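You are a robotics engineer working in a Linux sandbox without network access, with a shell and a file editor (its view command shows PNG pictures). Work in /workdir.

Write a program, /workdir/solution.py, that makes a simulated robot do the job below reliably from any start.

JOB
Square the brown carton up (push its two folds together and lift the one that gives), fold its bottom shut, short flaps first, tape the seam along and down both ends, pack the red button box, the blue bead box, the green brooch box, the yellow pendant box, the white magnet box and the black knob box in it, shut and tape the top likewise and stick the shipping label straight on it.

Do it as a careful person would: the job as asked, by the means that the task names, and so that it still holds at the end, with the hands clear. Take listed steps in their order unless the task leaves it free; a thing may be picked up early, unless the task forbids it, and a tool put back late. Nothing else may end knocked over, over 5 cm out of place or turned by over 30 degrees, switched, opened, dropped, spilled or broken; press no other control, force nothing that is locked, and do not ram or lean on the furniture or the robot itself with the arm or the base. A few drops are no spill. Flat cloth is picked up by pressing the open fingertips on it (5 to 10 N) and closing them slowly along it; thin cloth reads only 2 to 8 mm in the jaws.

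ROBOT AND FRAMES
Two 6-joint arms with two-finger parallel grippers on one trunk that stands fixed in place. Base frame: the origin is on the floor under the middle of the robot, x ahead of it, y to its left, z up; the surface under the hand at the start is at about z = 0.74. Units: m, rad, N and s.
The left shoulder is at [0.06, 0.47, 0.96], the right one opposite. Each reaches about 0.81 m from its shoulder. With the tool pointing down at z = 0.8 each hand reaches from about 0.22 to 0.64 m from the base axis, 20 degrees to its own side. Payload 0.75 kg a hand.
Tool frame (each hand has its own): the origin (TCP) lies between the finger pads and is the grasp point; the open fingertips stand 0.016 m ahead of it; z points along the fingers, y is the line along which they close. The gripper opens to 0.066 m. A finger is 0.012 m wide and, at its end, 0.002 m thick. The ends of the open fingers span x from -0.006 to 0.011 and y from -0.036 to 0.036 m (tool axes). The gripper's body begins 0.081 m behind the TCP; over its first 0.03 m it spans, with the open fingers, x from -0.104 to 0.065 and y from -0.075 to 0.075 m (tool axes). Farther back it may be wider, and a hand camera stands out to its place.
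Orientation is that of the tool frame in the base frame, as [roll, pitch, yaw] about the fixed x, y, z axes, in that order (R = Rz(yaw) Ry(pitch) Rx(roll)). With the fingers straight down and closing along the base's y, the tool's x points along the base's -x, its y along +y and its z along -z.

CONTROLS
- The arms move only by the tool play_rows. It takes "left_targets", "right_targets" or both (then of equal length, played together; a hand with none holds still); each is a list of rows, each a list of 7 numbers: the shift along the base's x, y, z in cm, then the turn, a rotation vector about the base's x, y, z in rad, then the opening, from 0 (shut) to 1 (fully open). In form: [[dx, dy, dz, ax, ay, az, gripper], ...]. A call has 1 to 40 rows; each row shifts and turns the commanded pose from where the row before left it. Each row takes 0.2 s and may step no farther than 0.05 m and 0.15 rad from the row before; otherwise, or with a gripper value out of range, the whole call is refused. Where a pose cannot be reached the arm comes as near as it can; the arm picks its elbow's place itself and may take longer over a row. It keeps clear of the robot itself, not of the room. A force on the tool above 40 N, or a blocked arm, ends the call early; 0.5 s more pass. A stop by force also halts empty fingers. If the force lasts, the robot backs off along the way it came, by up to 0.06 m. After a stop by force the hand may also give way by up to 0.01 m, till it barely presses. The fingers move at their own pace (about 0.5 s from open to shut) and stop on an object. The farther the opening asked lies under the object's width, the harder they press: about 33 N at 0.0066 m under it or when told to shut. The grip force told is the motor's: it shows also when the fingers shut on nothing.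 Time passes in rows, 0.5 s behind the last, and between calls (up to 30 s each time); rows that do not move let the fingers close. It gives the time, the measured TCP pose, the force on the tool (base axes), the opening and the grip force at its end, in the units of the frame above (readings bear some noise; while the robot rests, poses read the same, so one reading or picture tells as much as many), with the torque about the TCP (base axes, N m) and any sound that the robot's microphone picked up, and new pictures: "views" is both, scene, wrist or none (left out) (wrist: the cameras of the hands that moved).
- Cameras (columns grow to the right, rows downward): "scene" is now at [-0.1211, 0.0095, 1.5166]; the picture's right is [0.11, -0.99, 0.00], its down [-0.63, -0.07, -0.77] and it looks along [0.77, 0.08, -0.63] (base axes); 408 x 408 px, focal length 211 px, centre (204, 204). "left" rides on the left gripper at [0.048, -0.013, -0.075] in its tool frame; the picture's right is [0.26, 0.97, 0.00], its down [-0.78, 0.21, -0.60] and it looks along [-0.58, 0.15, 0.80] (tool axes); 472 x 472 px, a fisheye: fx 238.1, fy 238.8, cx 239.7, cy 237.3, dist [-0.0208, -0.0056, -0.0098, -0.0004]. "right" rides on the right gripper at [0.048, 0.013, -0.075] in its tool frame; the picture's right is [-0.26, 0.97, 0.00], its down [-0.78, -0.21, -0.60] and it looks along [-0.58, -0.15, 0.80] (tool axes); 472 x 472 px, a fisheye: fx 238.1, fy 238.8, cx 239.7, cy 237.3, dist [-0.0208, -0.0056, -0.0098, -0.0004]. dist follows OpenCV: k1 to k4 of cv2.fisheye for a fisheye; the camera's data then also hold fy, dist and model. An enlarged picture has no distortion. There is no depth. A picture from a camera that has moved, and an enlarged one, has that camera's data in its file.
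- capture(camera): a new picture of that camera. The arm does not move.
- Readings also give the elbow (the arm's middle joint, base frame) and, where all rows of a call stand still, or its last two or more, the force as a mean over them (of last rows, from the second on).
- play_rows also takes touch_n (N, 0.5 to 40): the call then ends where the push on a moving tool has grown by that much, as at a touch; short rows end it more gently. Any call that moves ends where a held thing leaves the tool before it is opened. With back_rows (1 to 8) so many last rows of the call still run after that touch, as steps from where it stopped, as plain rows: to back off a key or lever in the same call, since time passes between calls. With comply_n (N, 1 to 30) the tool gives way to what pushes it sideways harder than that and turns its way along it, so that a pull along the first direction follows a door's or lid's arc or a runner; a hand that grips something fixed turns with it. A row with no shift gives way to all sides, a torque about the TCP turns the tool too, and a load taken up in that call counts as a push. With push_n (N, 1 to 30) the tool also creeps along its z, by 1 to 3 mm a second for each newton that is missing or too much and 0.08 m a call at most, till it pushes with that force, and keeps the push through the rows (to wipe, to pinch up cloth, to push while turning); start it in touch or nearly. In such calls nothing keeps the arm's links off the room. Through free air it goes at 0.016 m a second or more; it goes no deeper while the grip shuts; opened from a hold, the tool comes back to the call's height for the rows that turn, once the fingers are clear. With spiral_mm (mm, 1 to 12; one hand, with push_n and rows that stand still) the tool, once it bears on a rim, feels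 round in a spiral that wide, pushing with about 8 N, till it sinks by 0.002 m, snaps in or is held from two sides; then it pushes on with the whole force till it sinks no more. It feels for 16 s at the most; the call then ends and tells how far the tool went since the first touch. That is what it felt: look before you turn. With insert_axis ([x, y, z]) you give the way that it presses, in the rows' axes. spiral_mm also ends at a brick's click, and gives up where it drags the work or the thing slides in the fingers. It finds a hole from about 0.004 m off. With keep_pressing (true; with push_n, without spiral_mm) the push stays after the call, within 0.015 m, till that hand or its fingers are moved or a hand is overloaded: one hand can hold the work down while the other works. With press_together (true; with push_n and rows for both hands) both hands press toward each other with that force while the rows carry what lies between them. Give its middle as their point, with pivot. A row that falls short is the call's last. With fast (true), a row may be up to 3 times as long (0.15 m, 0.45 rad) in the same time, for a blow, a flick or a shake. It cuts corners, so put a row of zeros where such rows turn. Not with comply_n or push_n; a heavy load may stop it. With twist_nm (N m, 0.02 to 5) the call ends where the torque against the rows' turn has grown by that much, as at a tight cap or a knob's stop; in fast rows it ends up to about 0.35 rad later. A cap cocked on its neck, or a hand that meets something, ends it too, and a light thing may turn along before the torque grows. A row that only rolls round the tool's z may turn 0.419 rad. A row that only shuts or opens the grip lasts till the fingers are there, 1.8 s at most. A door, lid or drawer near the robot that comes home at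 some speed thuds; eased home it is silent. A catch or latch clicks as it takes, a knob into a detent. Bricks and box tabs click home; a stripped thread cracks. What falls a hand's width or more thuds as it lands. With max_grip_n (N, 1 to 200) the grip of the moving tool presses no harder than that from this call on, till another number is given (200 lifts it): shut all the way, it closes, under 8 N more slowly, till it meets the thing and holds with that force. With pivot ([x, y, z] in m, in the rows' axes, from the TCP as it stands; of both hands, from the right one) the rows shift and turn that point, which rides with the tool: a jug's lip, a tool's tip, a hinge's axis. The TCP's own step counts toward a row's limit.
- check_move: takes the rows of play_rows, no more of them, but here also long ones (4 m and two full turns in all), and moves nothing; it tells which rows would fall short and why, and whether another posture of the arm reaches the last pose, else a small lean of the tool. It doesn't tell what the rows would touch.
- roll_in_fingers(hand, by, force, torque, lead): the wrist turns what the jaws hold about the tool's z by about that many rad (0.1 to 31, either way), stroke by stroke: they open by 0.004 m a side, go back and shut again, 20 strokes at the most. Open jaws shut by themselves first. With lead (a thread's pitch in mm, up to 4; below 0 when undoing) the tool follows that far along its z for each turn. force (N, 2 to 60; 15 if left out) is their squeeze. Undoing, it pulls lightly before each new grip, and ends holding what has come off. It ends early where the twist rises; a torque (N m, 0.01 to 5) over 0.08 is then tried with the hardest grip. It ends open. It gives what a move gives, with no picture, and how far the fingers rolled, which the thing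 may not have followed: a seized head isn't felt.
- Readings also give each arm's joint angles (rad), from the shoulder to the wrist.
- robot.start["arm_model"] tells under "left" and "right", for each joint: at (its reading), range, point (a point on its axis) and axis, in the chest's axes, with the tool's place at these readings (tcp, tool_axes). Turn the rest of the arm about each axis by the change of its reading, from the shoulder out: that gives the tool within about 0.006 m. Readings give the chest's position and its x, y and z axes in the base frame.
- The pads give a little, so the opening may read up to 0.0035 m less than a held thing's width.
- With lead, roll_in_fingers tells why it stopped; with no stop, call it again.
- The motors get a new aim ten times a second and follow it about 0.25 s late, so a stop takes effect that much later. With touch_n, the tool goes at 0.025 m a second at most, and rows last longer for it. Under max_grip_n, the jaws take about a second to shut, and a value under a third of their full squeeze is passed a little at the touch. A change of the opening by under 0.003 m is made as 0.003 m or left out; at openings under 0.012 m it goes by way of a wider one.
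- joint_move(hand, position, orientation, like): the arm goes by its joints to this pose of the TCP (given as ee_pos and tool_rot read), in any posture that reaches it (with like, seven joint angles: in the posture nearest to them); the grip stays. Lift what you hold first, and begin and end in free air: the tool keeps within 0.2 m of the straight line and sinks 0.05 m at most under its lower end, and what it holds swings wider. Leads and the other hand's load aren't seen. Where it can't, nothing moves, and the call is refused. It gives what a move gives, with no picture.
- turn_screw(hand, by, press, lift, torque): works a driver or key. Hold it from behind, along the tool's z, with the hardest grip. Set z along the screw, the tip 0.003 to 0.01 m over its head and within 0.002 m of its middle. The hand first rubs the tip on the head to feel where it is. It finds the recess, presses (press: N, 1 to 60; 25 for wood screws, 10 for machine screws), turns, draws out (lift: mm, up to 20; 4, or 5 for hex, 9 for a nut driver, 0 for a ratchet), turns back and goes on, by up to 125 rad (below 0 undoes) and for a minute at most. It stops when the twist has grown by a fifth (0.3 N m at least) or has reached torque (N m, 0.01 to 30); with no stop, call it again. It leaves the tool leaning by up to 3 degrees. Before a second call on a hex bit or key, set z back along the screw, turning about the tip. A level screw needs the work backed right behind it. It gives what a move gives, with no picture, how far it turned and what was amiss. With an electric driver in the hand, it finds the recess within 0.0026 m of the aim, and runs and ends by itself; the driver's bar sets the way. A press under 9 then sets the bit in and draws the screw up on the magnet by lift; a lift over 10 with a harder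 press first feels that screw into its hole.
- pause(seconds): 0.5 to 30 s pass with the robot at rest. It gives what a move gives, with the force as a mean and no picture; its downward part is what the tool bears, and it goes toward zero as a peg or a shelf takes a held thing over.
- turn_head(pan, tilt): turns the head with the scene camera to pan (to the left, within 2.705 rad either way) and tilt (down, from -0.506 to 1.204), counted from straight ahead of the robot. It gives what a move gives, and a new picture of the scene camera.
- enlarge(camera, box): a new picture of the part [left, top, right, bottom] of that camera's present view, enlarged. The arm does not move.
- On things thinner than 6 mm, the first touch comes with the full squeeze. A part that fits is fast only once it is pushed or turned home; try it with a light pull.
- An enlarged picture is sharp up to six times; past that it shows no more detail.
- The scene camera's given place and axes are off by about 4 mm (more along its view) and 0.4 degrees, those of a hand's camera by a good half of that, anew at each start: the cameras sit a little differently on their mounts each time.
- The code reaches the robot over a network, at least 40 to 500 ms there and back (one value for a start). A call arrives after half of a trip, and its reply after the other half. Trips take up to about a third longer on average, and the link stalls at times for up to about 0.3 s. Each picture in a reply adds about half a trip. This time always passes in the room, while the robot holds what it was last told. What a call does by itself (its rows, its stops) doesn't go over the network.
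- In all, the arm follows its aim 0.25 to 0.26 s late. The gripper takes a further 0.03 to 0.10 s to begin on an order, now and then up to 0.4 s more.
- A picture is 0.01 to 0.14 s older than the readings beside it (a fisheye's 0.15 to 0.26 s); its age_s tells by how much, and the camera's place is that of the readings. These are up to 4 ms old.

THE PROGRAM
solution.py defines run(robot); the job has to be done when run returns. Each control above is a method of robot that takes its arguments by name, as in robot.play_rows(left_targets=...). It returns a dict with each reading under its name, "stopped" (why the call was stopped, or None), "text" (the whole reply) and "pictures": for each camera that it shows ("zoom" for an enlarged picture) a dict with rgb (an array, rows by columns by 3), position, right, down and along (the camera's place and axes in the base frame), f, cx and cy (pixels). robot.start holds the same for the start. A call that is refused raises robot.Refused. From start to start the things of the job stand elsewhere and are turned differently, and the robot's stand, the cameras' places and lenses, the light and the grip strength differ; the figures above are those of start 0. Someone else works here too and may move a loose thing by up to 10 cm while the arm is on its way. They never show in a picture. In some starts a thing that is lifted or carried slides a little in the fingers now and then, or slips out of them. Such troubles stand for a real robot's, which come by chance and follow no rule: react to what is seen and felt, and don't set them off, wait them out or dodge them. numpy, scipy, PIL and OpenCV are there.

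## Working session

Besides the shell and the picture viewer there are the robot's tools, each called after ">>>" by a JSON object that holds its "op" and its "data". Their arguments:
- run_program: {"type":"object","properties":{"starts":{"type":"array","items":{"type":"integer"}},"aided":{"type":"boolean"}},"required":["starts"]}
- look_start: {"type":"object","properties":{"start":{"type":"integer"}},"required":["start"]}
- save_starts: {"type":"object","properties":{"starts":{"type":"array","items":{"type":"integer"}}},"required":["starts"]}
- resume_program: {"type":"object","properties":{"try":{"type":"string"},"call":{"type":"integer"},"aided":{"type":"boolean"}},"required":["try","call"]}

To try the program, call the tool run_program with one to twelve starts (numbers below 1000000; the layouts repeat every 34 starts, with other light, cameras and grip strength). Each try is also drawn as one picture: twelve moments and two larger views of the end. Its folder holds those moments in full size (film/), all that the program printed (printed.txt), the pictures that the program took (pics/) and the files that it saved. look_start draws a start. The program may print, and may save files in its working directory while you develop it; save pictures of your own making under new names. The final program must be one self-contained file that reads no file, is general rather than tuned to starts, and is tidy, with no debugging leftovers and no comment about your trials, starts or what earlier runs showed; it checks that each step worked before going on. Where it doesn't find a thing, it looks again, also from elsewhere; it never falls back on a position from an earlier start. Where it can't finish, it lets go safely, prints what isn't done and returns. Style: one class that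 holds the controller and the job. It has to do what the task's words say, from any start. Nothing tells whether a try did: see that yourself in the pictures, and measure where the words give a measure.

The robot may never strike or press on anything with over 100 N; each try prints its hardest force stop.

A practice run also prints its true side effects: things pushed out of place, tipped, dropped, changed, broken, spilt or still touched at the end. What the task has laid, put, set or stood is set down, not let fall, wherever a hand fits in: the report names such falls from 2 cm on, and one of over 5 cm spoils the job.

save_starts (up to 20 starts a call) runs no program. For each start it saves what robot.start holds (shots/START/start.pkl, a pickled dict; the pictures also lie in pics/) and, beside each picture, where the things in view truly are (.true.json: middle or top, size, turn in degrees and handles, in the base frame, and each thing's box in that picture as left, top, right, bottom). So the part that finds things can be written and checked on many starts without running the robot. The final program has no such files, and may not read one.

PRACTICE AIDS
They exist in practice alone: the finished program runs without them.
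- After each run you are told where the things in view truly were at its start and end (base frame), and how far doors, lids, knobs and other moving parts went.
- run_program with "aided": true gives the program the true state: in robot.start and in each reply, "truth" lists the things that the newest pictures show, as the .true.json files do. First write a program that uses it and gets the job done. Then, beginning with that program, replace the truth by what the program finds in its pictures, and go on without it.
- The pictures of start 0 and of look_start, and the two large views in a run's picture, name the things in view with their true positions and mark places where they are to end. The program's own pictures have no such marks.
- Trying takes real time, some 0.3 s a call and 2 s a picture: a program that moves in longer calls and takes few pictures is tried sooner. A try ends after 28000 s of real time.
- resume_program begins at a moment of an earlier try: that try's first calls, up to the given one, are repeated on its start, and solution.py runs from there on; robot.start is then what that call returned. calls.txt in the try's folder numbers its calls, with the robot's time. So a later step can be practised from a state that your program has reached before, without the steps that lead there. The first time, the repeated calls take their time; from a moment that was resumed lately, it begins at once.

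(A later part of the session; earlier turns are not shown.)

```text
truly, at the end (base frame, m): brown carton middle [0.45, 0.069, 0.79], turned -30.0 degrees; white magnet box middle [0.458, -0.062, 0.764], turned -120.0 degrees; black knob box middle [0.397, -0.029, 0.76], turned -119.0 degrees; shipping label middle [0.404, -0.02, 0.84], turned -121.0 degrees; brown carton back top flap middle [0.395, -0.032, 0.838], turned to 90.3 degrees (shut 90.0, open 0.0); order board middle [0.49, 0.3, 0.746], turned -92.0 degrees; red tape gun middle [0.513, -0.314, 0.781], turned -1.0 degrees; brown carton back wall middle [0.376, -0.065, 0.79], turned to 91.4 degrees (shut 90.0, open 0.0); brown carton right top flap middle [0.472, -0.033, 0.834], turned to 90.0 degrees (shut 90.0, open 0.0); brown carton left top flap middle [0.354, 0.037, 0.834], turned to 90.0 degrees (shut 90.0, open 0.0); brown carton front top flap middle [0.431, 0.036, 0.838], turned to 90.3 degrees (shut 90.0, open 0.0); brown carton right wall middle [0.506, -0.052, 0.79], turned to 88.6 degrees (shut 90.0, open 0.0); tape board middle [0.505, -0.385, 0.746], turned -90.0 degrees; brown carton left wall middle [0.321, 0.055, 0.79], turned to 88.6 degrees (shut 90.0, open 0.0); label feeder middle [0.526, -0.457, 0.789], turned -90.0 degrees
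truly, parts that move: brown carton back bottom flap turns from 90 (shut) to 0 (open) degrees: 0 at the start, -1.7 to 90.3 on the way, 90 at the end; brown carton back wall turns from 90 (shut) to 0 (open) degrees: 178 at the start, 45 to 178 on the way, 91.4 at the end; brown carton front bottom flap turns from 90 (shut) to 0 (open) degrees: 0 at the start, -0.3 to 90.3 on the way, 90 at the end; brown carton left bottom flap turns from 90 (shut) to 0 (open) degrees: 0 at the start, 0 to 106.4 on the way, 89.7 at the end; brown carton left wall turns from 90 (shut) to 0 (open) degrees: 2 at the start, 2 to 135 on the way, 88.6 at the end; brown carton back top flap turns from 90 (shut) to 0 (open) degrees: 0 at the start, -67.2 to 90.3 on the way, 90.3 at the end; brown carton front top flap turns from 90 (shut) to 0 (open) degrees: 0 at the start, -69.5 to 90.3 on the way, 90.3 at the end; brown carton left top flap turns from 90 (shut) to 0 (open) degrees: 0 at the start, 0 to 106.9 on the way, 90 at the end
t397 RETRY the tape does not cover the seam and both ends ['lay_tape:1402']
t1048 END upr [413   2] phi150 th91 f[90 90 90 90] tilt[1 1 1] age0 real 1901

start 9: the program ran to its end; ended at 949 s after 433 calls; force stops 0; side effects: none; picture: runs/084_start9/film.png
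truly, at the start (base frame, m): brown carton middle [0.385, 0.045, 0.742], turned -77.0 degrees; red button box middle [0.345, 0.347, 0.769], turned -87.0 degrees; brown carton inside top [0.344, 0.036, 0.818], turned -77.0 degrees; blue bead box middle [0.345, 0.253, 0.769], turned -94.0 degrees; green brooch box middle [0.435, 0.347, 0.769], turned -89.0 degrees; yellow pendant box middle [0.435, 0.253, 0.769], turned -87.0 degrees; white magnet box middle [0.525, 0.347, 0.769], turned -94.0 degrees; black knob box middle [0.525, 0.253, 0.769], turned -89.0 degrees; shipping label middle [0.431, -0.476, 0.827], turned -89.0 degrees; brown carton back bottom flap middle [0.333, -0.12, 0.751], turned to 0.0 degrees (shut 90.0, open 0.0); brown carton front bottom flap middle [0.301, 0.026, 0.742], turned to 0.0 degrees (shut 90.0, open 0.0); brown carton back wall middle [0.418, -0.102, 0.751], turned to 178.0 degrees (shut 90.0, open 0.0); brown carton left bottom flap middle [0.298, 0.056, 0.748], turned to 0.0 degrees (shut 90.0, open 0.0); brown carton left wall middle [0.378, 0.074, 0.748], turned to 2.0 degrees (shut 90.0, open 0.0); brown carton back top flap middle [0.502, -0.083, 0.751], turned to 0.0 degrees (shut 90.0, open 0.0); brown carton front top flap middle [0.469, 0.064, 0.742], turned to 0.0 degrees (shut 90.0, open 0.0)
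truly, at the end (base frame, m): brown carton middle [0.457, 0.051, 0.79], turned -29.0 degrees; black knob box middle [0.405, -0.05, 0.76], turned -117.0 degrees; shipping label middle [0.408, -0.038, 0.84], turned -118.0 degrees; red tape gun middle [0.436, -0.33, 0.781], turned 2.0 degrees; brown carton back top flap middle [0.403, -0.051, 0.838], turned to 90.2 degrees (shut 90.0, open 0.0); order board middle [0.435, 0.3, 0.746], turned -90.0 degrees; brown carton back wall middle [0.385, -0.085, 0.79], turned to 90.9 degrees (shut 90.0, open 0.0); brown carton right top flap middle [0.481, -0.05, 0.834], turned to 89.9 degrees (shut 90.0, open 0.0); tape board middle [0.434, -0.404, 0.746], turned -89.0 degrees; brown carton right wall middle [0.515, -0.069, 0.79], turned to 89.1 degrees (shut 90.0, open 0.0); brown carton left top flap middle [0.361, 0.017, 0.834], turned to 89.9 degrees (shut 90.0, open 0.0); brown carton front top flap middle [0.439, 0.017, 0.838], turned to 90.2 degrees (shut 90.0, open 0.0); label feeder middle [0.457, -0.476, 0.789], turned -89.0 degrees; brown carton left wall middle [0.327, 0.034, 0.79], turned to 89.1 degrees (shut 90.0, open 0.0); orange t-shirt middle [0.659, 0.521, 0.775], its own corners (two of the hem, then the upper outer ends) [[0.579, 0.526, 0.742], [0.656, 0.545, 0.741], [0.676, 0.422, 0.741], [0.599, 0.593, 0.743]], the middle of its top edge [0.752, 0.469, 0.742], 18% lying open
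truly, parts that move: brown carton back bottom flap turns from 90 (shut) to 0 (open) degrees: 0 at the start, -1.6 to 90.3 on the way, 90 at the end; brown carton front bottom flap turns from 90 (shut) to 0 (open) degrees: 0 at the start, 0 to 90.3 on the way, 90 at the end; brown carton back wall turns from 90 (shut) to 0 (open) degrees: 178 at the start, 45 to 178 on the way, 90.9 at the end; brown carton left bottom flap turns from 90 (shut) to 0 (open) degrees: 0 at the start, 0 to 107.6 on the way, 89.7 at the end; brown carton left wall turns from 90 (shut) to 0 (open) degrees: 2 at the start, 2 to 135 on the way, 89.1 at the end; brown carton back top flap turns from 90 (shut) to 0 (open) degrees: 0 at the start, -64.9 to 90.3 on the way, 90.2 at the end; brown carton front top flap turns from 90 (shut) to 0 (open) degrees: 0 at the start, -68 to 90.3 on the way, 90.2 at the end; brown carton left top flap turns from 90 (shut) to 0 (open) degrees: 0 at the start, 0 to 103.5 on the way, 89.9 at the end
t948 END upr [421 -17] phi151 th91 f[90 90 90 90] tilt[1 1 1] age0 real 1686

start 10: the program ran to its end; ended at 878 s after 449 calls; force stops 0; side effects: none; picture: runs/084_start10/film.png
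truly, at the start (base frame, m): red button box middle [0.337, 0.368, 0.769], turned -85.0 degrees; brown carton inside top [0.392, 0.075, 0.818], turned -94.0 degrees; blue bead box middle [0.34, 0.274, 0.769], turned -92.0 degrees; green brooch box middle [0.427, 0.371, 0.769], turned -87.0 degrees; yellow pendant box middle [0.43, 0.277, 0.769], turned -85.0 degrees; white magnet box middle [0.517, 0.374, 0.769], turned -92.0 degrees; black knob box middle [0.52, 0.28, 0.769], turned -87.0 degrees; shipping label middle [0.449, -0.414, 0.827], turned -88.0 degrees; brown carton back bottom flap middle [0.338, -0.071, 0.751], turned to 0.0 degrees (shut 90.0, open 0.0); brown carton front bottom flap middle [0.348, 0.078, 0.742], turned to 0.0 degrees (shut 90.0, open 0.0); brown carton back wall middle [0.424, -0.077, 0.751], turned to 178.0 degrees (shut 90.0, open 0.0); brown carton left bottom flap middle [0.354, 0.108, 0.748], turned to 0.0 degrees (shut 90.0, open 0.0); brown carton left wall middle [0.436, 0.102, 0.748], turned to 2.0 degrees (shut 90.0, open 0.0); brown carton back top flap middle [0.51, -0.083, 0.751], turned to 0.0 degrees (shut 90.0, open 0.0); brown carton front top flap middle [0.52, 0.066, 0.742], turned to 0.0 degrees (shut 90.0, open 0.0); brown carton left top flap middle [0.518, 0.097, 0.748], turned to 0.0 degrees (shut 90.0, open 0.0)
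truly, at the end (base frame, m): brown carton middle [0.459, 0.057, 0.79], turned -29.0 degrees; black knob box middle [0.405, -0.046, 0.76], turned -118.0 degrees; shipping label middle [0.409, -0.034, 0.84], turned -120.0 degrees; red tape gun middle [0.458, -0.27, 0.781], turned 0.0 degrees; brown carton back top flap middle [0.405, -0.045, 0.838], turned to 90.2 degrees (shut 90.0, open 0.0); order board middle [0.429, 0.325, 0.746], turned -88.0 degrees; brown carton back wall middle [0.386, -0.079, 0.79], turned to 90.9 degrees (shut 90.0, open 0.0); brown carton right top flap middle [0.482, -0.045, 0.834], turned to 89.9 degrees (shut 90.0, open 0.0); tape board middle [0.452, -0.342, 0.746], turned -88.0 degrees; label feeder middle [0.475, -0.414, 0.789], turned -88.0 degrees; brown carton left top flap middle [0.363, 0.023, 0.834], turned to 89.9 degrees (shut 90.0, open 0.0); brown carton right wall middle [0.516, -0.063, 0.79], turned to 89.1 degrees (shut 90.0, open 0.0); brown carton front top flap middle [0.44, 0.023, 0.838], turned to 90.3 degrees (shut 90.0, open 0.0); brown carton left wall middle [0.329, 0.041, 0.79], turned to 89.1 degrees (shut 90.0, open 0.0)
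truly, parts that move: brown carton back bottom flap turns from 90 (shut) to 0 (open) degrees: 0 at the start, -1.7 to 90.3 on the way, 90 at the end; brown carton front bottom flap turns from 90 (shut) to 0 (open) degrees: 0 at the start, -0.9 to 90.3 on the way, 90 at the end; brown carton back wall turns from 90 (shut) to 0 (open) degrees: 178 at the start, 45 to 178 on the way, 90.9 at the end; brown carton left bottom flap turns from 90 (shut) to 0 (open) degrees: 0 at the start, 0 to 111.6 on the way, 89.7 at the end; brown carton left wall turns from 90 (shut) to 0 (open) degrees: 2 at the start, 2 to 135 on the way, 89.1 at the end; brown carton back top flap turns from 90 (shut) to 0 (open) degrees: 0 at the start, -70.1 to 90.3 on the way, 90.2 at the end; brown carton front top flap turns from 90 (shut) to 0 (open) degrees: 0 at the start, -69 to 90.3 on the way, 90.3 at the end; brown carton left top flap turns from 90 (shut) to 0 (open) degrees: 0 at the start, 0 to 108.6 on the way, 89.9 at the end
t508 AGAIN yellow pendant box 1
t877 END upr [422 -11] phi151 th91 f[90 90 90 90] tilt[1 1 1] age0 real 1569

start 11: the program ran to its end; ended at 913 s after 435 calls; force stops 0; side effects: none; picture: runs/084_start11/film.png
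truly, at the start (base frame, m): brown carton middle [0.409, 0.03, 0.742], turned -92.0 degrees; red button box middle [0.451, 0.434, 0.769], turned 179.0 degrees; brown carton inside top [0.367, 0.031, 0.818], turned -92.0 degrees; blue bead box middle [0.357, 0.44, 0.769], turned 172.0 degrees; green brooch box middle [0.445, 0.344, 0.769], turned 177.0 degrees; yellow pendant box middle [0.351, 0.35, 0.769], turned 179.0 degrees; white magnet box middle [0.439, 0.254, 0.769], turned 172.0 degrees; black knob box middle [0.345, 0.26, 0.769], turned 177.0 degrees; shipping label middle [0.45, -0.476, 0.827], turned -84.0 degrees; brown carton front bottom flap middle [0.323, 0.033, 0.742], turned to 0.0 degrees (shut 90.0, open 0.0); brown carton left bottom flap middle [0.328, 0.063, 0.748], turned to 0.0 degrees (shut 90.0, open 0.0); brown carton back bottom flap middle [0.317, -0.117, 0.751], turned to 0.0 degrees (shut 90.0, open 0.0); brown carton left wall middle [0.411, 0.06, 0.748], turned to 2.0 degrees (shut 90.0, open 0.0); brown carton back wall middle [0.403, -0.12, 0.751], turned to 178.0 degrees (shut 90.0, open 0.0); brown carton front top flap middle [0.496, 0.026, 0.742], turned to 0.0 degrees (shut 90.0, open 0.0); brown carton left top flap middle [0.493, 0.056, 0.748], turned to 0.0 degrees (shut 90.0, open 0.0)
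truly, at the end (base frame, m): brown carton middle [0.458, 0.053, 0.79], turned -28.0 degrees; black knob box middle [0.407, -0.05, 0.76], turned 153.0 degrees; shipping label middle [0.409, -0.036, 0.84], turned -119.0 degrees; red tape gun middle [0.445, -0.326, 0.781], turned 7.0 degrees; brown carton back top flap middle [0.405, -0.05, 0.838], turned to 90.3 degrees (shut 90.0, open 0.0); order board middle [0.398, 0.347, 0.746], turned 176.0 degrees; brown carton back wall middle [0.387, -0.084, 0.79], turned to 91.0 degrees (shut 90.0, open 0.0); brown carton right top flap middle [0.483, -0.048, 0.834], turned to 90.0 degrees (shut 90.0, open 0.0); tape board middle [0.447, -0.404, 0.746], turned -84.0 degrees; brown carton right wall middle [0.517, -0.066, 0.79], turned to 89.0 degrees (shut 90.0, open 0.0); brown carton left top flap middle [0.362, 0.018, 0.834], turned to 90.0 degrees (shut 90.0, open 0.0); brown carton front top flap middle [0.44, 0.019, 0.838], turned to 90.2 degrees (shut 90.0, open 0.0); label feeder middle [0.476, -0.473, 0.789], turned -84.0 degrees; brown carton left wall middle [0.328, 0.035, 0.79], turned to 89.0 degrees (shut 90.0, open 0.0); orange t-shirt middle [0.659, 0.521, 0.775], its own corners (two of the hem, then the upper outer ends) [[0.579, 0.526, 0.742], [0.656, 0.545, 0.741], [0.676, 0.422, 0.741], [0.599, 0.593, 0.743]], the middle of its top edge [0.752, 0.469, 0.742], 18% lying open
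truly, parts that move: brown carton front bottom flap turns from 90 (shut) to 0 (open) degrees: 0 at the start, 0 to 90.3 on the way, 90 at the end; brown carton left bottom flap turns from 90 (shut) to 0 (open) degrees: 0 at the start, 0 to 108.5 on the way, 89.7 at the end; brown carton back bottom flap turns from 90 (shut) to 0 (open) degrees: 0 at the start, -1.7 to 90.3 on the way, 90 at the end; brown carton left wall turns from 90 (shut) to 0 (open) degrees: 2 at the start, 2 to 135 on the way, 89 at the end; brown carton back wall turns from 90 (shut) to 0 (open) degrees: 178 at the start, 45 to 178 on the way, 91 at the end; brown carton front top flap turns from 90 (shut) to 0 (open) degrees: 0 at the start, -70 to 90.3 on the way, 90.2 at the end; brown carton left top flap turns from 90 (shut) to 0 (open) degrees: 0 at the start, -0.2 to 105.4 on the way, 90 at the end; brown carton back top flap turns from 90 (shut) to 0 (open) degrees: 0 at the start, -68.2 to 90.3 on the way, 90.3 at the end
t912 END upr [422 -15] phi152 th91 f[90 90 90 90] tilt[0 1 1] age0 real 1605

start 12: the program ran to its end; ended at 863 s after 437 calls; force stops 0; side effects: none; picture: runs/084_start12/film.png
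truly, at the start (base frame, m): red button box middle [0.466, 0.54, 0.769], turned 180.0 degrees; brown carton inside top [0.423, 0.1, 0.818], turned -90.0 degrees; blue bead box middle [0.372, 0.546, 0.769], turned 173.0 degrees; green brooch box middle [0.461, 0.45, 0.769], turned 178.0 degrees; yellow pendant box middle [0.367, 0.456, 0.769], turned 180.0 degrees; white magnet box middle [0.455, 0.36, 0.769], turned 173.0 degrees; black knob box middle [0.361, 0.366, 0.769], turned 178.0 degrees; shipping label middle [0.5, -0.407, 0.827], turned -90.0 degrees; brown carton back bottom flap middle [0.379, -0.05, 0.751], turned to 0.0 degrees (shut 90.0, open 0.0); brown carton front bottom flap middle [0.379, 0.1, 0.742], turned to 0.0 degrees (shut 90.0, open 0.0); brown carton left bottom flap middle [0.383, 0.13, 0.748], turned to 0.0 degrees (shut 90.0, open 0.0); brown carton back wall middle [0.466, -0.05, 0.751], turned to 178.0 degrees (shut 90.0, open 0.0); brown carton left wall middle [0.465, 0.13, 0.748], turned to 2.0 degrees (shut 90.0, open 0.0); brown carton back top flap middle [0.552, -0.05, 0.751], turned to 0.0 degrees (shut 90.0, open 0.0); brown carton front top flap middle [0.552, 0.1, 0.742], turned to 0.0 degrees (shut 90.0, open 0.0); brown carton left top flap middle [0.548, 0.13, 0.748], turned to 0.0 degrees (shut 90.0, open 0.0)
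truly, at the end (base frame, m): brown carton middle [0.438, 0.064, 0.79], turned -28.0 degrees; black knob box middle [0.387, -0.042, 0.76], turned 154.0 degrees; shipping label middle [0.392, -0.032, 0.84], turned -120.0 degrees; brown carton back top flap middle [0.387, -0.04, 0.838], turned to 90.3 degrees (shut 90.0, open 0.0); red tape gun middle [0.508, -0.258, 0.781], turned 0.0 degrees; brown carton back wall middle [0.369, -0.074, 0.79], turned to 91.1 degrees (shut 90.0, open 0.0); brown carton right top flap middle [0.464, -0.038, 0.834], turned to 90.0 degrees (shut 90.0, open 0.0); order board middle [0.414, 0.453, 0.746], turned 177.0 degrees; tape board middle [0.505, -0.335, 0.746], turned -90.0 degrees; brown carton front top flap middle [0.42, 0.03, 0.838], turned to 90.3 degrees (shut 90.0, open 0.0); label feeder middle [0.526, -0.407, 0.789], turned -90.0 degrees; brown carton left top flap middle [0.343, 0.027, 0.834], turned to 90.0 degrees (shut 90.0, open 0.0); brown carton right wall middle [0.498, -0.055, 0.79], turned to 88.9 degrees (shut 90.0, open 0.0); brown carton left wall middle [0.309, 0.044, 0.79], turned to 88.9 degrees (shut 90.0, open 0.0)
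truly, parts that move: brown carton back bottom flap turns from 90 (shut) to 0 (open) degrees: 0 at the start, -1.7 to 90.3 on the way, 90 at the end; brown carton front bottom flap turns from 90 (shut) to 0 (open) degrees: 0 at the start, -1.5 to 90.3 on the way, 90 at the end; brown carton left bottom flap turns from 90 (shut) to 0 (open) degrees: 0 at the start, 0 to 110.4 on the way, 89.7 at the end; brown carton back wall turns from 90 (shut) to 0 (open) degrees: 178 at the start, 45 to 178 on the way, 91.1 at the end; brown carton left wall turns from 90 (shut) to 0 (open) degrees: 2 at the start, 2 to 135 on the way, 88.9 at the end; brown carton back top flap turns from 90 (shut) to 0 (open) degrees: 0 at the start, -72.3 to 90.3 on the way, 90.3 at the end; brown carton front top flap turns from 90 (shut) to 0 (open) degrees: 0 at the start, -72.4 to 90.3 on the way, 90.3 at the end; brown carton left top flap turns from 90 (shut) to 0 (open) degrees: 0 at the start, 0 to 105.2 on the way, 90 at the end
t542 AGAIN white magnet box 1
t863 END upr [403  -5] phi152 th91 f[90 90 90 90] tilt[1 1 1] age0 real 1546
```

```bash
cd /workdir && ls && cat mk.sh && wc -l src/*
```

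```text
__pycache__
dev
lv.sh
mk.sh
pics
runs
shots
solution.py
src
start0
stats0.py
v.png
#!/bin/bash
# ./mk.sh "LAST=3; RESUME='066_start4'; FIRST=2"   -> dev build ; ./mk.sh final -> real program
cd /workdir
if [ "$1" = final ]; then cat src/*.py > solution.py; else cat src/*.py dev/wrap.py > solution.py; echo "$1" >> solution.py; shift; for f in "$@"; do cat $f >> solution.py; done; fi
python3 -m py_compile solution.py
  282 src/a_base.py
  155 src/b_calib.py
  229 src/c_vision.py
  244 src/d_ctl.py
  107 src/e_look.py
  629 src/f_job.py
    4 src/z_tail.py
 1650 total
```

```bash
cd /workdir && cat src/a_base.py
```

```text
"""Squares up a flat carton, tapes its bottom, packs six boxes, tapes its top and labels it.

Lengths are in metres, joint angles in radians and all other angles in degrees.
A waypoint is (position, axes, opening), where None keeps what the hand has.
A block is (centre, axes, half sizes); things and arms are modelled as lists of blocks.
The carton's length lies along u, at the heading phi; v is level and points to the right of u.
"""
from contextlib import suppress
from itertools import islice, product
from types import SimpleNamespace

import cv2
import numpy as np
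from scipy.ndimage import map_coordinates
from scipy.optimize import minimize
from scipy.spatial.transform import Rotation

LEFT, RIGHT = 'left', 'right'
SIDE = {LEFT: 1, RIGHT: -1}
UP = np.array([0.0, 0.0, 1.0])

TABLE, BOARD, FEEDER = 0.74, 0.752, 0.827
LENGTH, WIDTH, HEIGHT, FLAP, CARD = 0.21, 0.15, 0.096, 0.075, 0.004
LYING, INVERTED, UPRIGHT = 'lying', 'inverted', 'upright'
RIM = {INVERTED: 0.912, UPRIGHT: 0.839}
TAPING_HEADING = 150
NEAR_FLAP, LEFT_FLAP, FAR_FLAP, RIGHT_FLAP = range(4)
GUN, LABEL = 'tape gun', 'shipping label'
# The boxes in their order, with the colours of their lids as shares of the white of their stickers.
BOXES = {'red button box': (0.75, 0.28, 0.24), 'blue bead box': (0.29, 0.45, 0.72),
         'green brooch box': (0.34, 0.57, 0.38), 'yellow pendant box': (0.92, 0.77, 0.22),
         'white magnet box': (0.97, 0.98, 1.0), 'black knob box': (0.23, 0.23, 0.23)}
BOX_HALF = np.array([0.026, 0.026, 0.017])
LABEL_HALF, LABEL_ASIDE = np.array([0.057, 0.038, 0.0003]), -0.026
# Places on the tape gun: x runs toward its nose and z up, as it lies on its board.
GUN_GRIP = np.array([-0.038, -0.017, -0.009])
GUN_ROLL = np.array([0.038, 0.0105, 0.0])
GUN_ROLLER = np.array([0.141, -0.051, 0.0])
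GUN_HALF_HEIGHT = 0.029
# How far the fingers lean toward the gun's nose, for the arm to reach all of the seam.
GUN_LEAN = {INVERTED: 26, UPRIGHT: 32}


# ---------------------------------------------------------------- geometry

def vec(*parts):
    return np.array(parts, float)


def norm(a):
    return np.linalg.norm(a, axis=-1)


def unit(a):
    return a / (norm(a)[..., None] + 1e-12)


def sin(angle):
    return np.sin(np.radians(angle))


def cos(angle):
    return np.cos(np.radians(angle))


def wrap(angle, period=360):
    return (angle + period / 2) % period - period / 2


def rot_y(angle):
    c, s = cos(angle), sin(angle)
    return np.array([[c, 0, s], [0, 1, 0], [-s, 0, c]])


def rot_z(angle):
    c, s = cos(angle), sin(angle)
    return np.array([[c, -s, 0], [s, c, 0], [0, 0, 1]])


def turn_of(matrix):
    return Rotation.from_matrix(matrix).as_rotvec()


def turned(rotation_vector):
    return Rotation.from_rotvec(rotation_vector).as_matrix()


def level_axes(phi):
    return vec(cos(phi), sin(phi), 0), vec(sin(phi), -cos(phi), 0)


def aim(heading, lean, roll=0):
    """Axes of a tool whose fingers lean from straight down toward a heading."""
    return rot_z(heading) @ rot_y(180 - lean) @ rot_z(roll)


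def tip(point, axes, opening):
    """Waypoint that puts the middle of the fingertips at a point."""
    return point - 0.016 * axes[:, 2], axes, opening


def tip_corner(point, axes):
    """Waypoint that puts the leading corners of the open fingertips at a point."""
    return point - axes @ vec(-0.006, 0, 0.016), axes, 0.8


def listed(left, right):
    """The hands that have a waypoint or a list of them, each with a list."""
    return {hand: route if isinstance(route, list) else [route]
            for hand, route in ((LEFT, left), (RIGHT, right)) if route is not None}


def block(low, high):
    low, high = vec(*low), vec(*high)
    return (low + high) / 2, np.eye(3), np.abs(high - low) / 2


def placed(blocks, origin, axes):
    return [(origin + axes @ centre, axes @ own, half) for centre, own, half in blocks]


def stacked(blocks):
    return [np.array(part) for part in zip(*blocks)]


def skin(blocks, spacing=0.025):
    """Points spread over blocks."""
    points = []
    for centre, axes, half in blocks:
        steps = [np.linspace(-h, h, int(2 * h / spacing) + 2) for h in half]
        points.append(centre + np.stack(np.meshgrid(*steps), -1).reshape(-1, 3) @ axes.T)
    return np.vstack(points)


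def clearance(points, blocks):
    centres, axes, halves = stacked(blocks)
    local = (points[None] - centres[:, None]) @ axes
    return norm(np.maximum(np.abs(local) - halves[:, None], 0)).min()


# ---------------------------------------------------------------- the things

ROOM = [block((0.25, -0.9, 0.6), (1.0, 0.9, TABLE)),
        block((-0.2, -0.7, 0.6), (0.18, 0.7, 0.83)),
        block((0.68, -0.3, TABLE), (0.8, 0.35, 1.0))]


def changed(thing, **changes):
    return SimpleNamespace(**{**vars(thing), **changes})


def same_place(thing, before):
    return norm(thing.centre - before.centre) < 0.012 and abs(wrap(thing.phi - before.phi, 90)) < 6


def carton_blocks(carton):
    """The four walls, the four flaps of the end that is worked on, and those of the other end."""
    u, v = level_axes(carton.phi)
    if carton.stance == LYING:
        across, end, height = UP, -v, TABLE + CARD + WIDTH / 2 * sin(carton.theta)
    else:
        across, end, height = v, UP, RIM[carton.stance] - HEIGHT / 2
    middle = carton.centre + height * UP
    slant = sin(carton.theta) * across - cos(carton.theta) * u
    facing = cos(carton.theta) * across + sin(carton.theta) * u
    sides = [(-WIDTH / 2 * slant, u, -across), (LENGTH / 2 * u, slant, facing),
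             (WIDTH / 2 * slant, u, across), (-LENGTH / 2 * u, slant, -facing)]
    blocks = [(middle + place + CARD / 2 * out, np.c_[along, end, out],
               vec(WIDTH if i % 2 else LENGTH, HEIGHT, CARD) / 2)
              for i, (place, along, out) in enumerate(sides)]
    for way, angles in ((end, carton.flaps), (-end, [90 * (carton.stance == UPRIGHT)] * 4)):
        for i, ((place, along, out), angle) in enumerate(zip(sides, angles)):
            hinge = middle + place + CARD / 2 * out + (HEIGHT / 2 - i % 2 * CARD) * way
            reach, face = cos(angle) * way - sin(angle) * out, cos(angle) * out + sin(angle) * way
            blocks.append((hinge + FLAP / 2 * reach, np.c_[along, reach, face],
                           vec(WIDTH - 0.01 if i % 2 else LENGTH - 0.006, FLAP, CARD) / 2))
    return blocks


def box_blocks(box):
    return [(box.centre, rot_z(box.phi), BOX_HALF)]


def label_blocks(label):
    return [(label.centre, rot_z(label.phi), LABEL_HALF)]


def feeder_blocks(label):
    body = block((-0.033, -0.06, BOARD - FEEDER), (0.087, 0.06, -0.001))
    return placed([body], label.centre, rot_z(label.phi))


def gun_blocks(origin, axes):
    """The handle, the roll and the nose."""
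    return placed([block((-0.1535, -0.028, -0.016), (-0.024, -0.006, 0.016)),
                   *[(GUN_ROLL, rot_z(a), vec(0.051, 0.021, GUN_HALF_HEIGHT)) for a in (0, 45, 90, 135)],
                   block((0.09, -0.063, -0.029), (0.153, -0.02, 0.029))], origin, axes)


# ---------------------------------------------------------------- the arms

JOINT_LOW = vec(-3.054, -1.815, 0.035, -3.054, -1.8326, -3.054)
JOINT_HIGH = vec(3.054, 1.2217, 3.1067, 3.054, 2.199, 3.054)
UPPER_ARM, FOREARM, HAND, FULL_OPENING = vec(0.0596, 0, 0.3), 0.3, 0.2, 0.066
HAND_BLOCKS = [block((-0.028, -0.078, -0.1), (0.028, 0.078, -0.075)),
               block((0.028, -0.025, -0.095), (0.065, 0.025, -0.07)),
               block((-0.118, -0.026, -0.14), (-0.065, 0.026, -0.093)),
               block((-0.065, -0.015, -0.14), (0, 0.015, -0.11)),
               block((-0.03, -0.03, -0.2), (0.03, 0.03, -0.1))]


def linkage(arm, q):
    """The tool's position and axes, the elbow, the wrist and the forearm's axes."""
    a = np.degrees(q) * vec(-arm.side, 1, 1, -arm.side, 1, -arm.side)
    upper = rot_z(a[0]) @ rot_y(a[1])
    elbow = arm.shoulder + upper @ UPPER_ARM
    fore = upper @ rot_y(a[2]) @ rot_z(a[3])
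    wrist = elbow + FOREARM * fore[:, 2]
    tool = fore @ rot_y(a[4]) @ rot_z(a[5])
    return wrist + HAND * tool[:, 2], tool, elbow, wrist, fore


def forward(arm, q):
    return linkage(arm, q)[:2]


def inverse(arm, position, axes, near=None):
    """Joint angles of a pose, those closest to `near` if it is given; None if out of reach."""
    wrist = position - HAND * axes[:, 2] - arm.shoulder
    upper, crook = norm(UPPER_ARM), np.arctan2(UPPER_ARM[0], UPPER_ARM[2])
    stretch = (wrist @ wrist - upper ** 2 - FOREARM ** 2) / (2 * upper * FOREARM)
    if abs(stretch) > 1:
        return None
    bend, pan = np.arccos(stretch), np.arctan2(wrist[1], wrist[0])
    pitch = np.arctan2(norm(wrist[:2]), wrist[2]) - np.arctan2(FOREARM * np.sin(bend), upper + FOREARM * stretch)
    m = (rot_z(np.degrees(pan)) @ rot_y(np.degrees(pitch + bend))).T @ axes
    q = vec(-arm.side * pan, pitch - crook, bend + crook, -arm.side * np.arctan2(m[1, 2], m[0, 2]),
            np.arccos(np.clip(m[2, 2], -1, 1)), -arm.side * np.arctan2(m[2, 1], -m[2, 0]))
    if near is not None:
        twins = [near + wrap(t - near, 2 * np.pi) for t in (q, q * vec(1, 1, 1, 1, -1, 1) + np.pi * vec(0, 0, 0, 1, 0, 1))]
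        q = min(twins, key=lambda t: np.abs(t - near).sum())
    return q


def in_range(q):
    return q is not None and bool(np.all(q > JOINT_LOW) and np.all(q < JOINT_HIGH))


def command_for(arm, q, drift):
    """The pose to order so that the soft joints, last moved the way of `drift`, come to rest at q."""
    _, tool, elbow, wrist, fore = linkage(arm, q)
    level = rot_z(np.degrees(-arm.side * q[0]))[:, 1]
    axles = np.array([0 * UP, level, level, -arm.side * fore[:, 2], fore[:, 1], -arm.side * tool[:, 2]])

    def moment(lever):
        return axles @ vec(-lever[1], lever[0], 0)

    upper = moment(elbow - arm.shoulder) * vec(0, 1, 0, 0, 0, 0)
    lower = moment(wrist - elbow) * vec(0, 1, 1, 0, 0, 0)
    own = 25.4 * upper + 17.8 * lower + moment(tool @ vec(-0.15, 0, 1.1))
    gun = arm.laden * (upper + lower + moment(tool @ vec(0.04, -0.018, 0.235)))
    friction = vec(3.7, 8.4, 6.2, 2.7, 4.6, 4.2) + vec(0, 1.3, 0.6, 2.7, 0.5, 0) * np.abs(own + 4 * gun)
    sag = vec(0, 2.4, 1.1, 6.6, 2.5, 68) * own + vec(0, 17.3, 8.7, 110, 38, 540) * gun
    return forward(arm, q + (drift * friction - sag) / 1000 - arm.offset)


def hand_blocks(opening):
    """The gripper in its own frame; each finger is three blocks that taper toward the tip."""
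    gap = FULL_OPENING / 2 * opening
    fingers = [block((-wide, s * gap, back), (wide, s * (gap + thick), front))
               for s in (1, -1)
               for wide, thick, back, front in ((0.008, 0.006, -0.006, 0.016), (0.017, 0.014, -0.03, -0.006),
                                                (0.027, 0.024, -0.075, -0.03))]
    return HAND_BLOCKS + fingers


def arm_blocks(arm, q, opening, load=()):
    position, tool, elbow, wrist, fore = linkage(arm, q)
    forearm = ((elbow + wrist) / 2, fore, vec(0.025, 0.04, FOREARM / 2 + 0.025))
    return placed(hand_blocks(opening) + list(load), position, tool) + [forearm]
```

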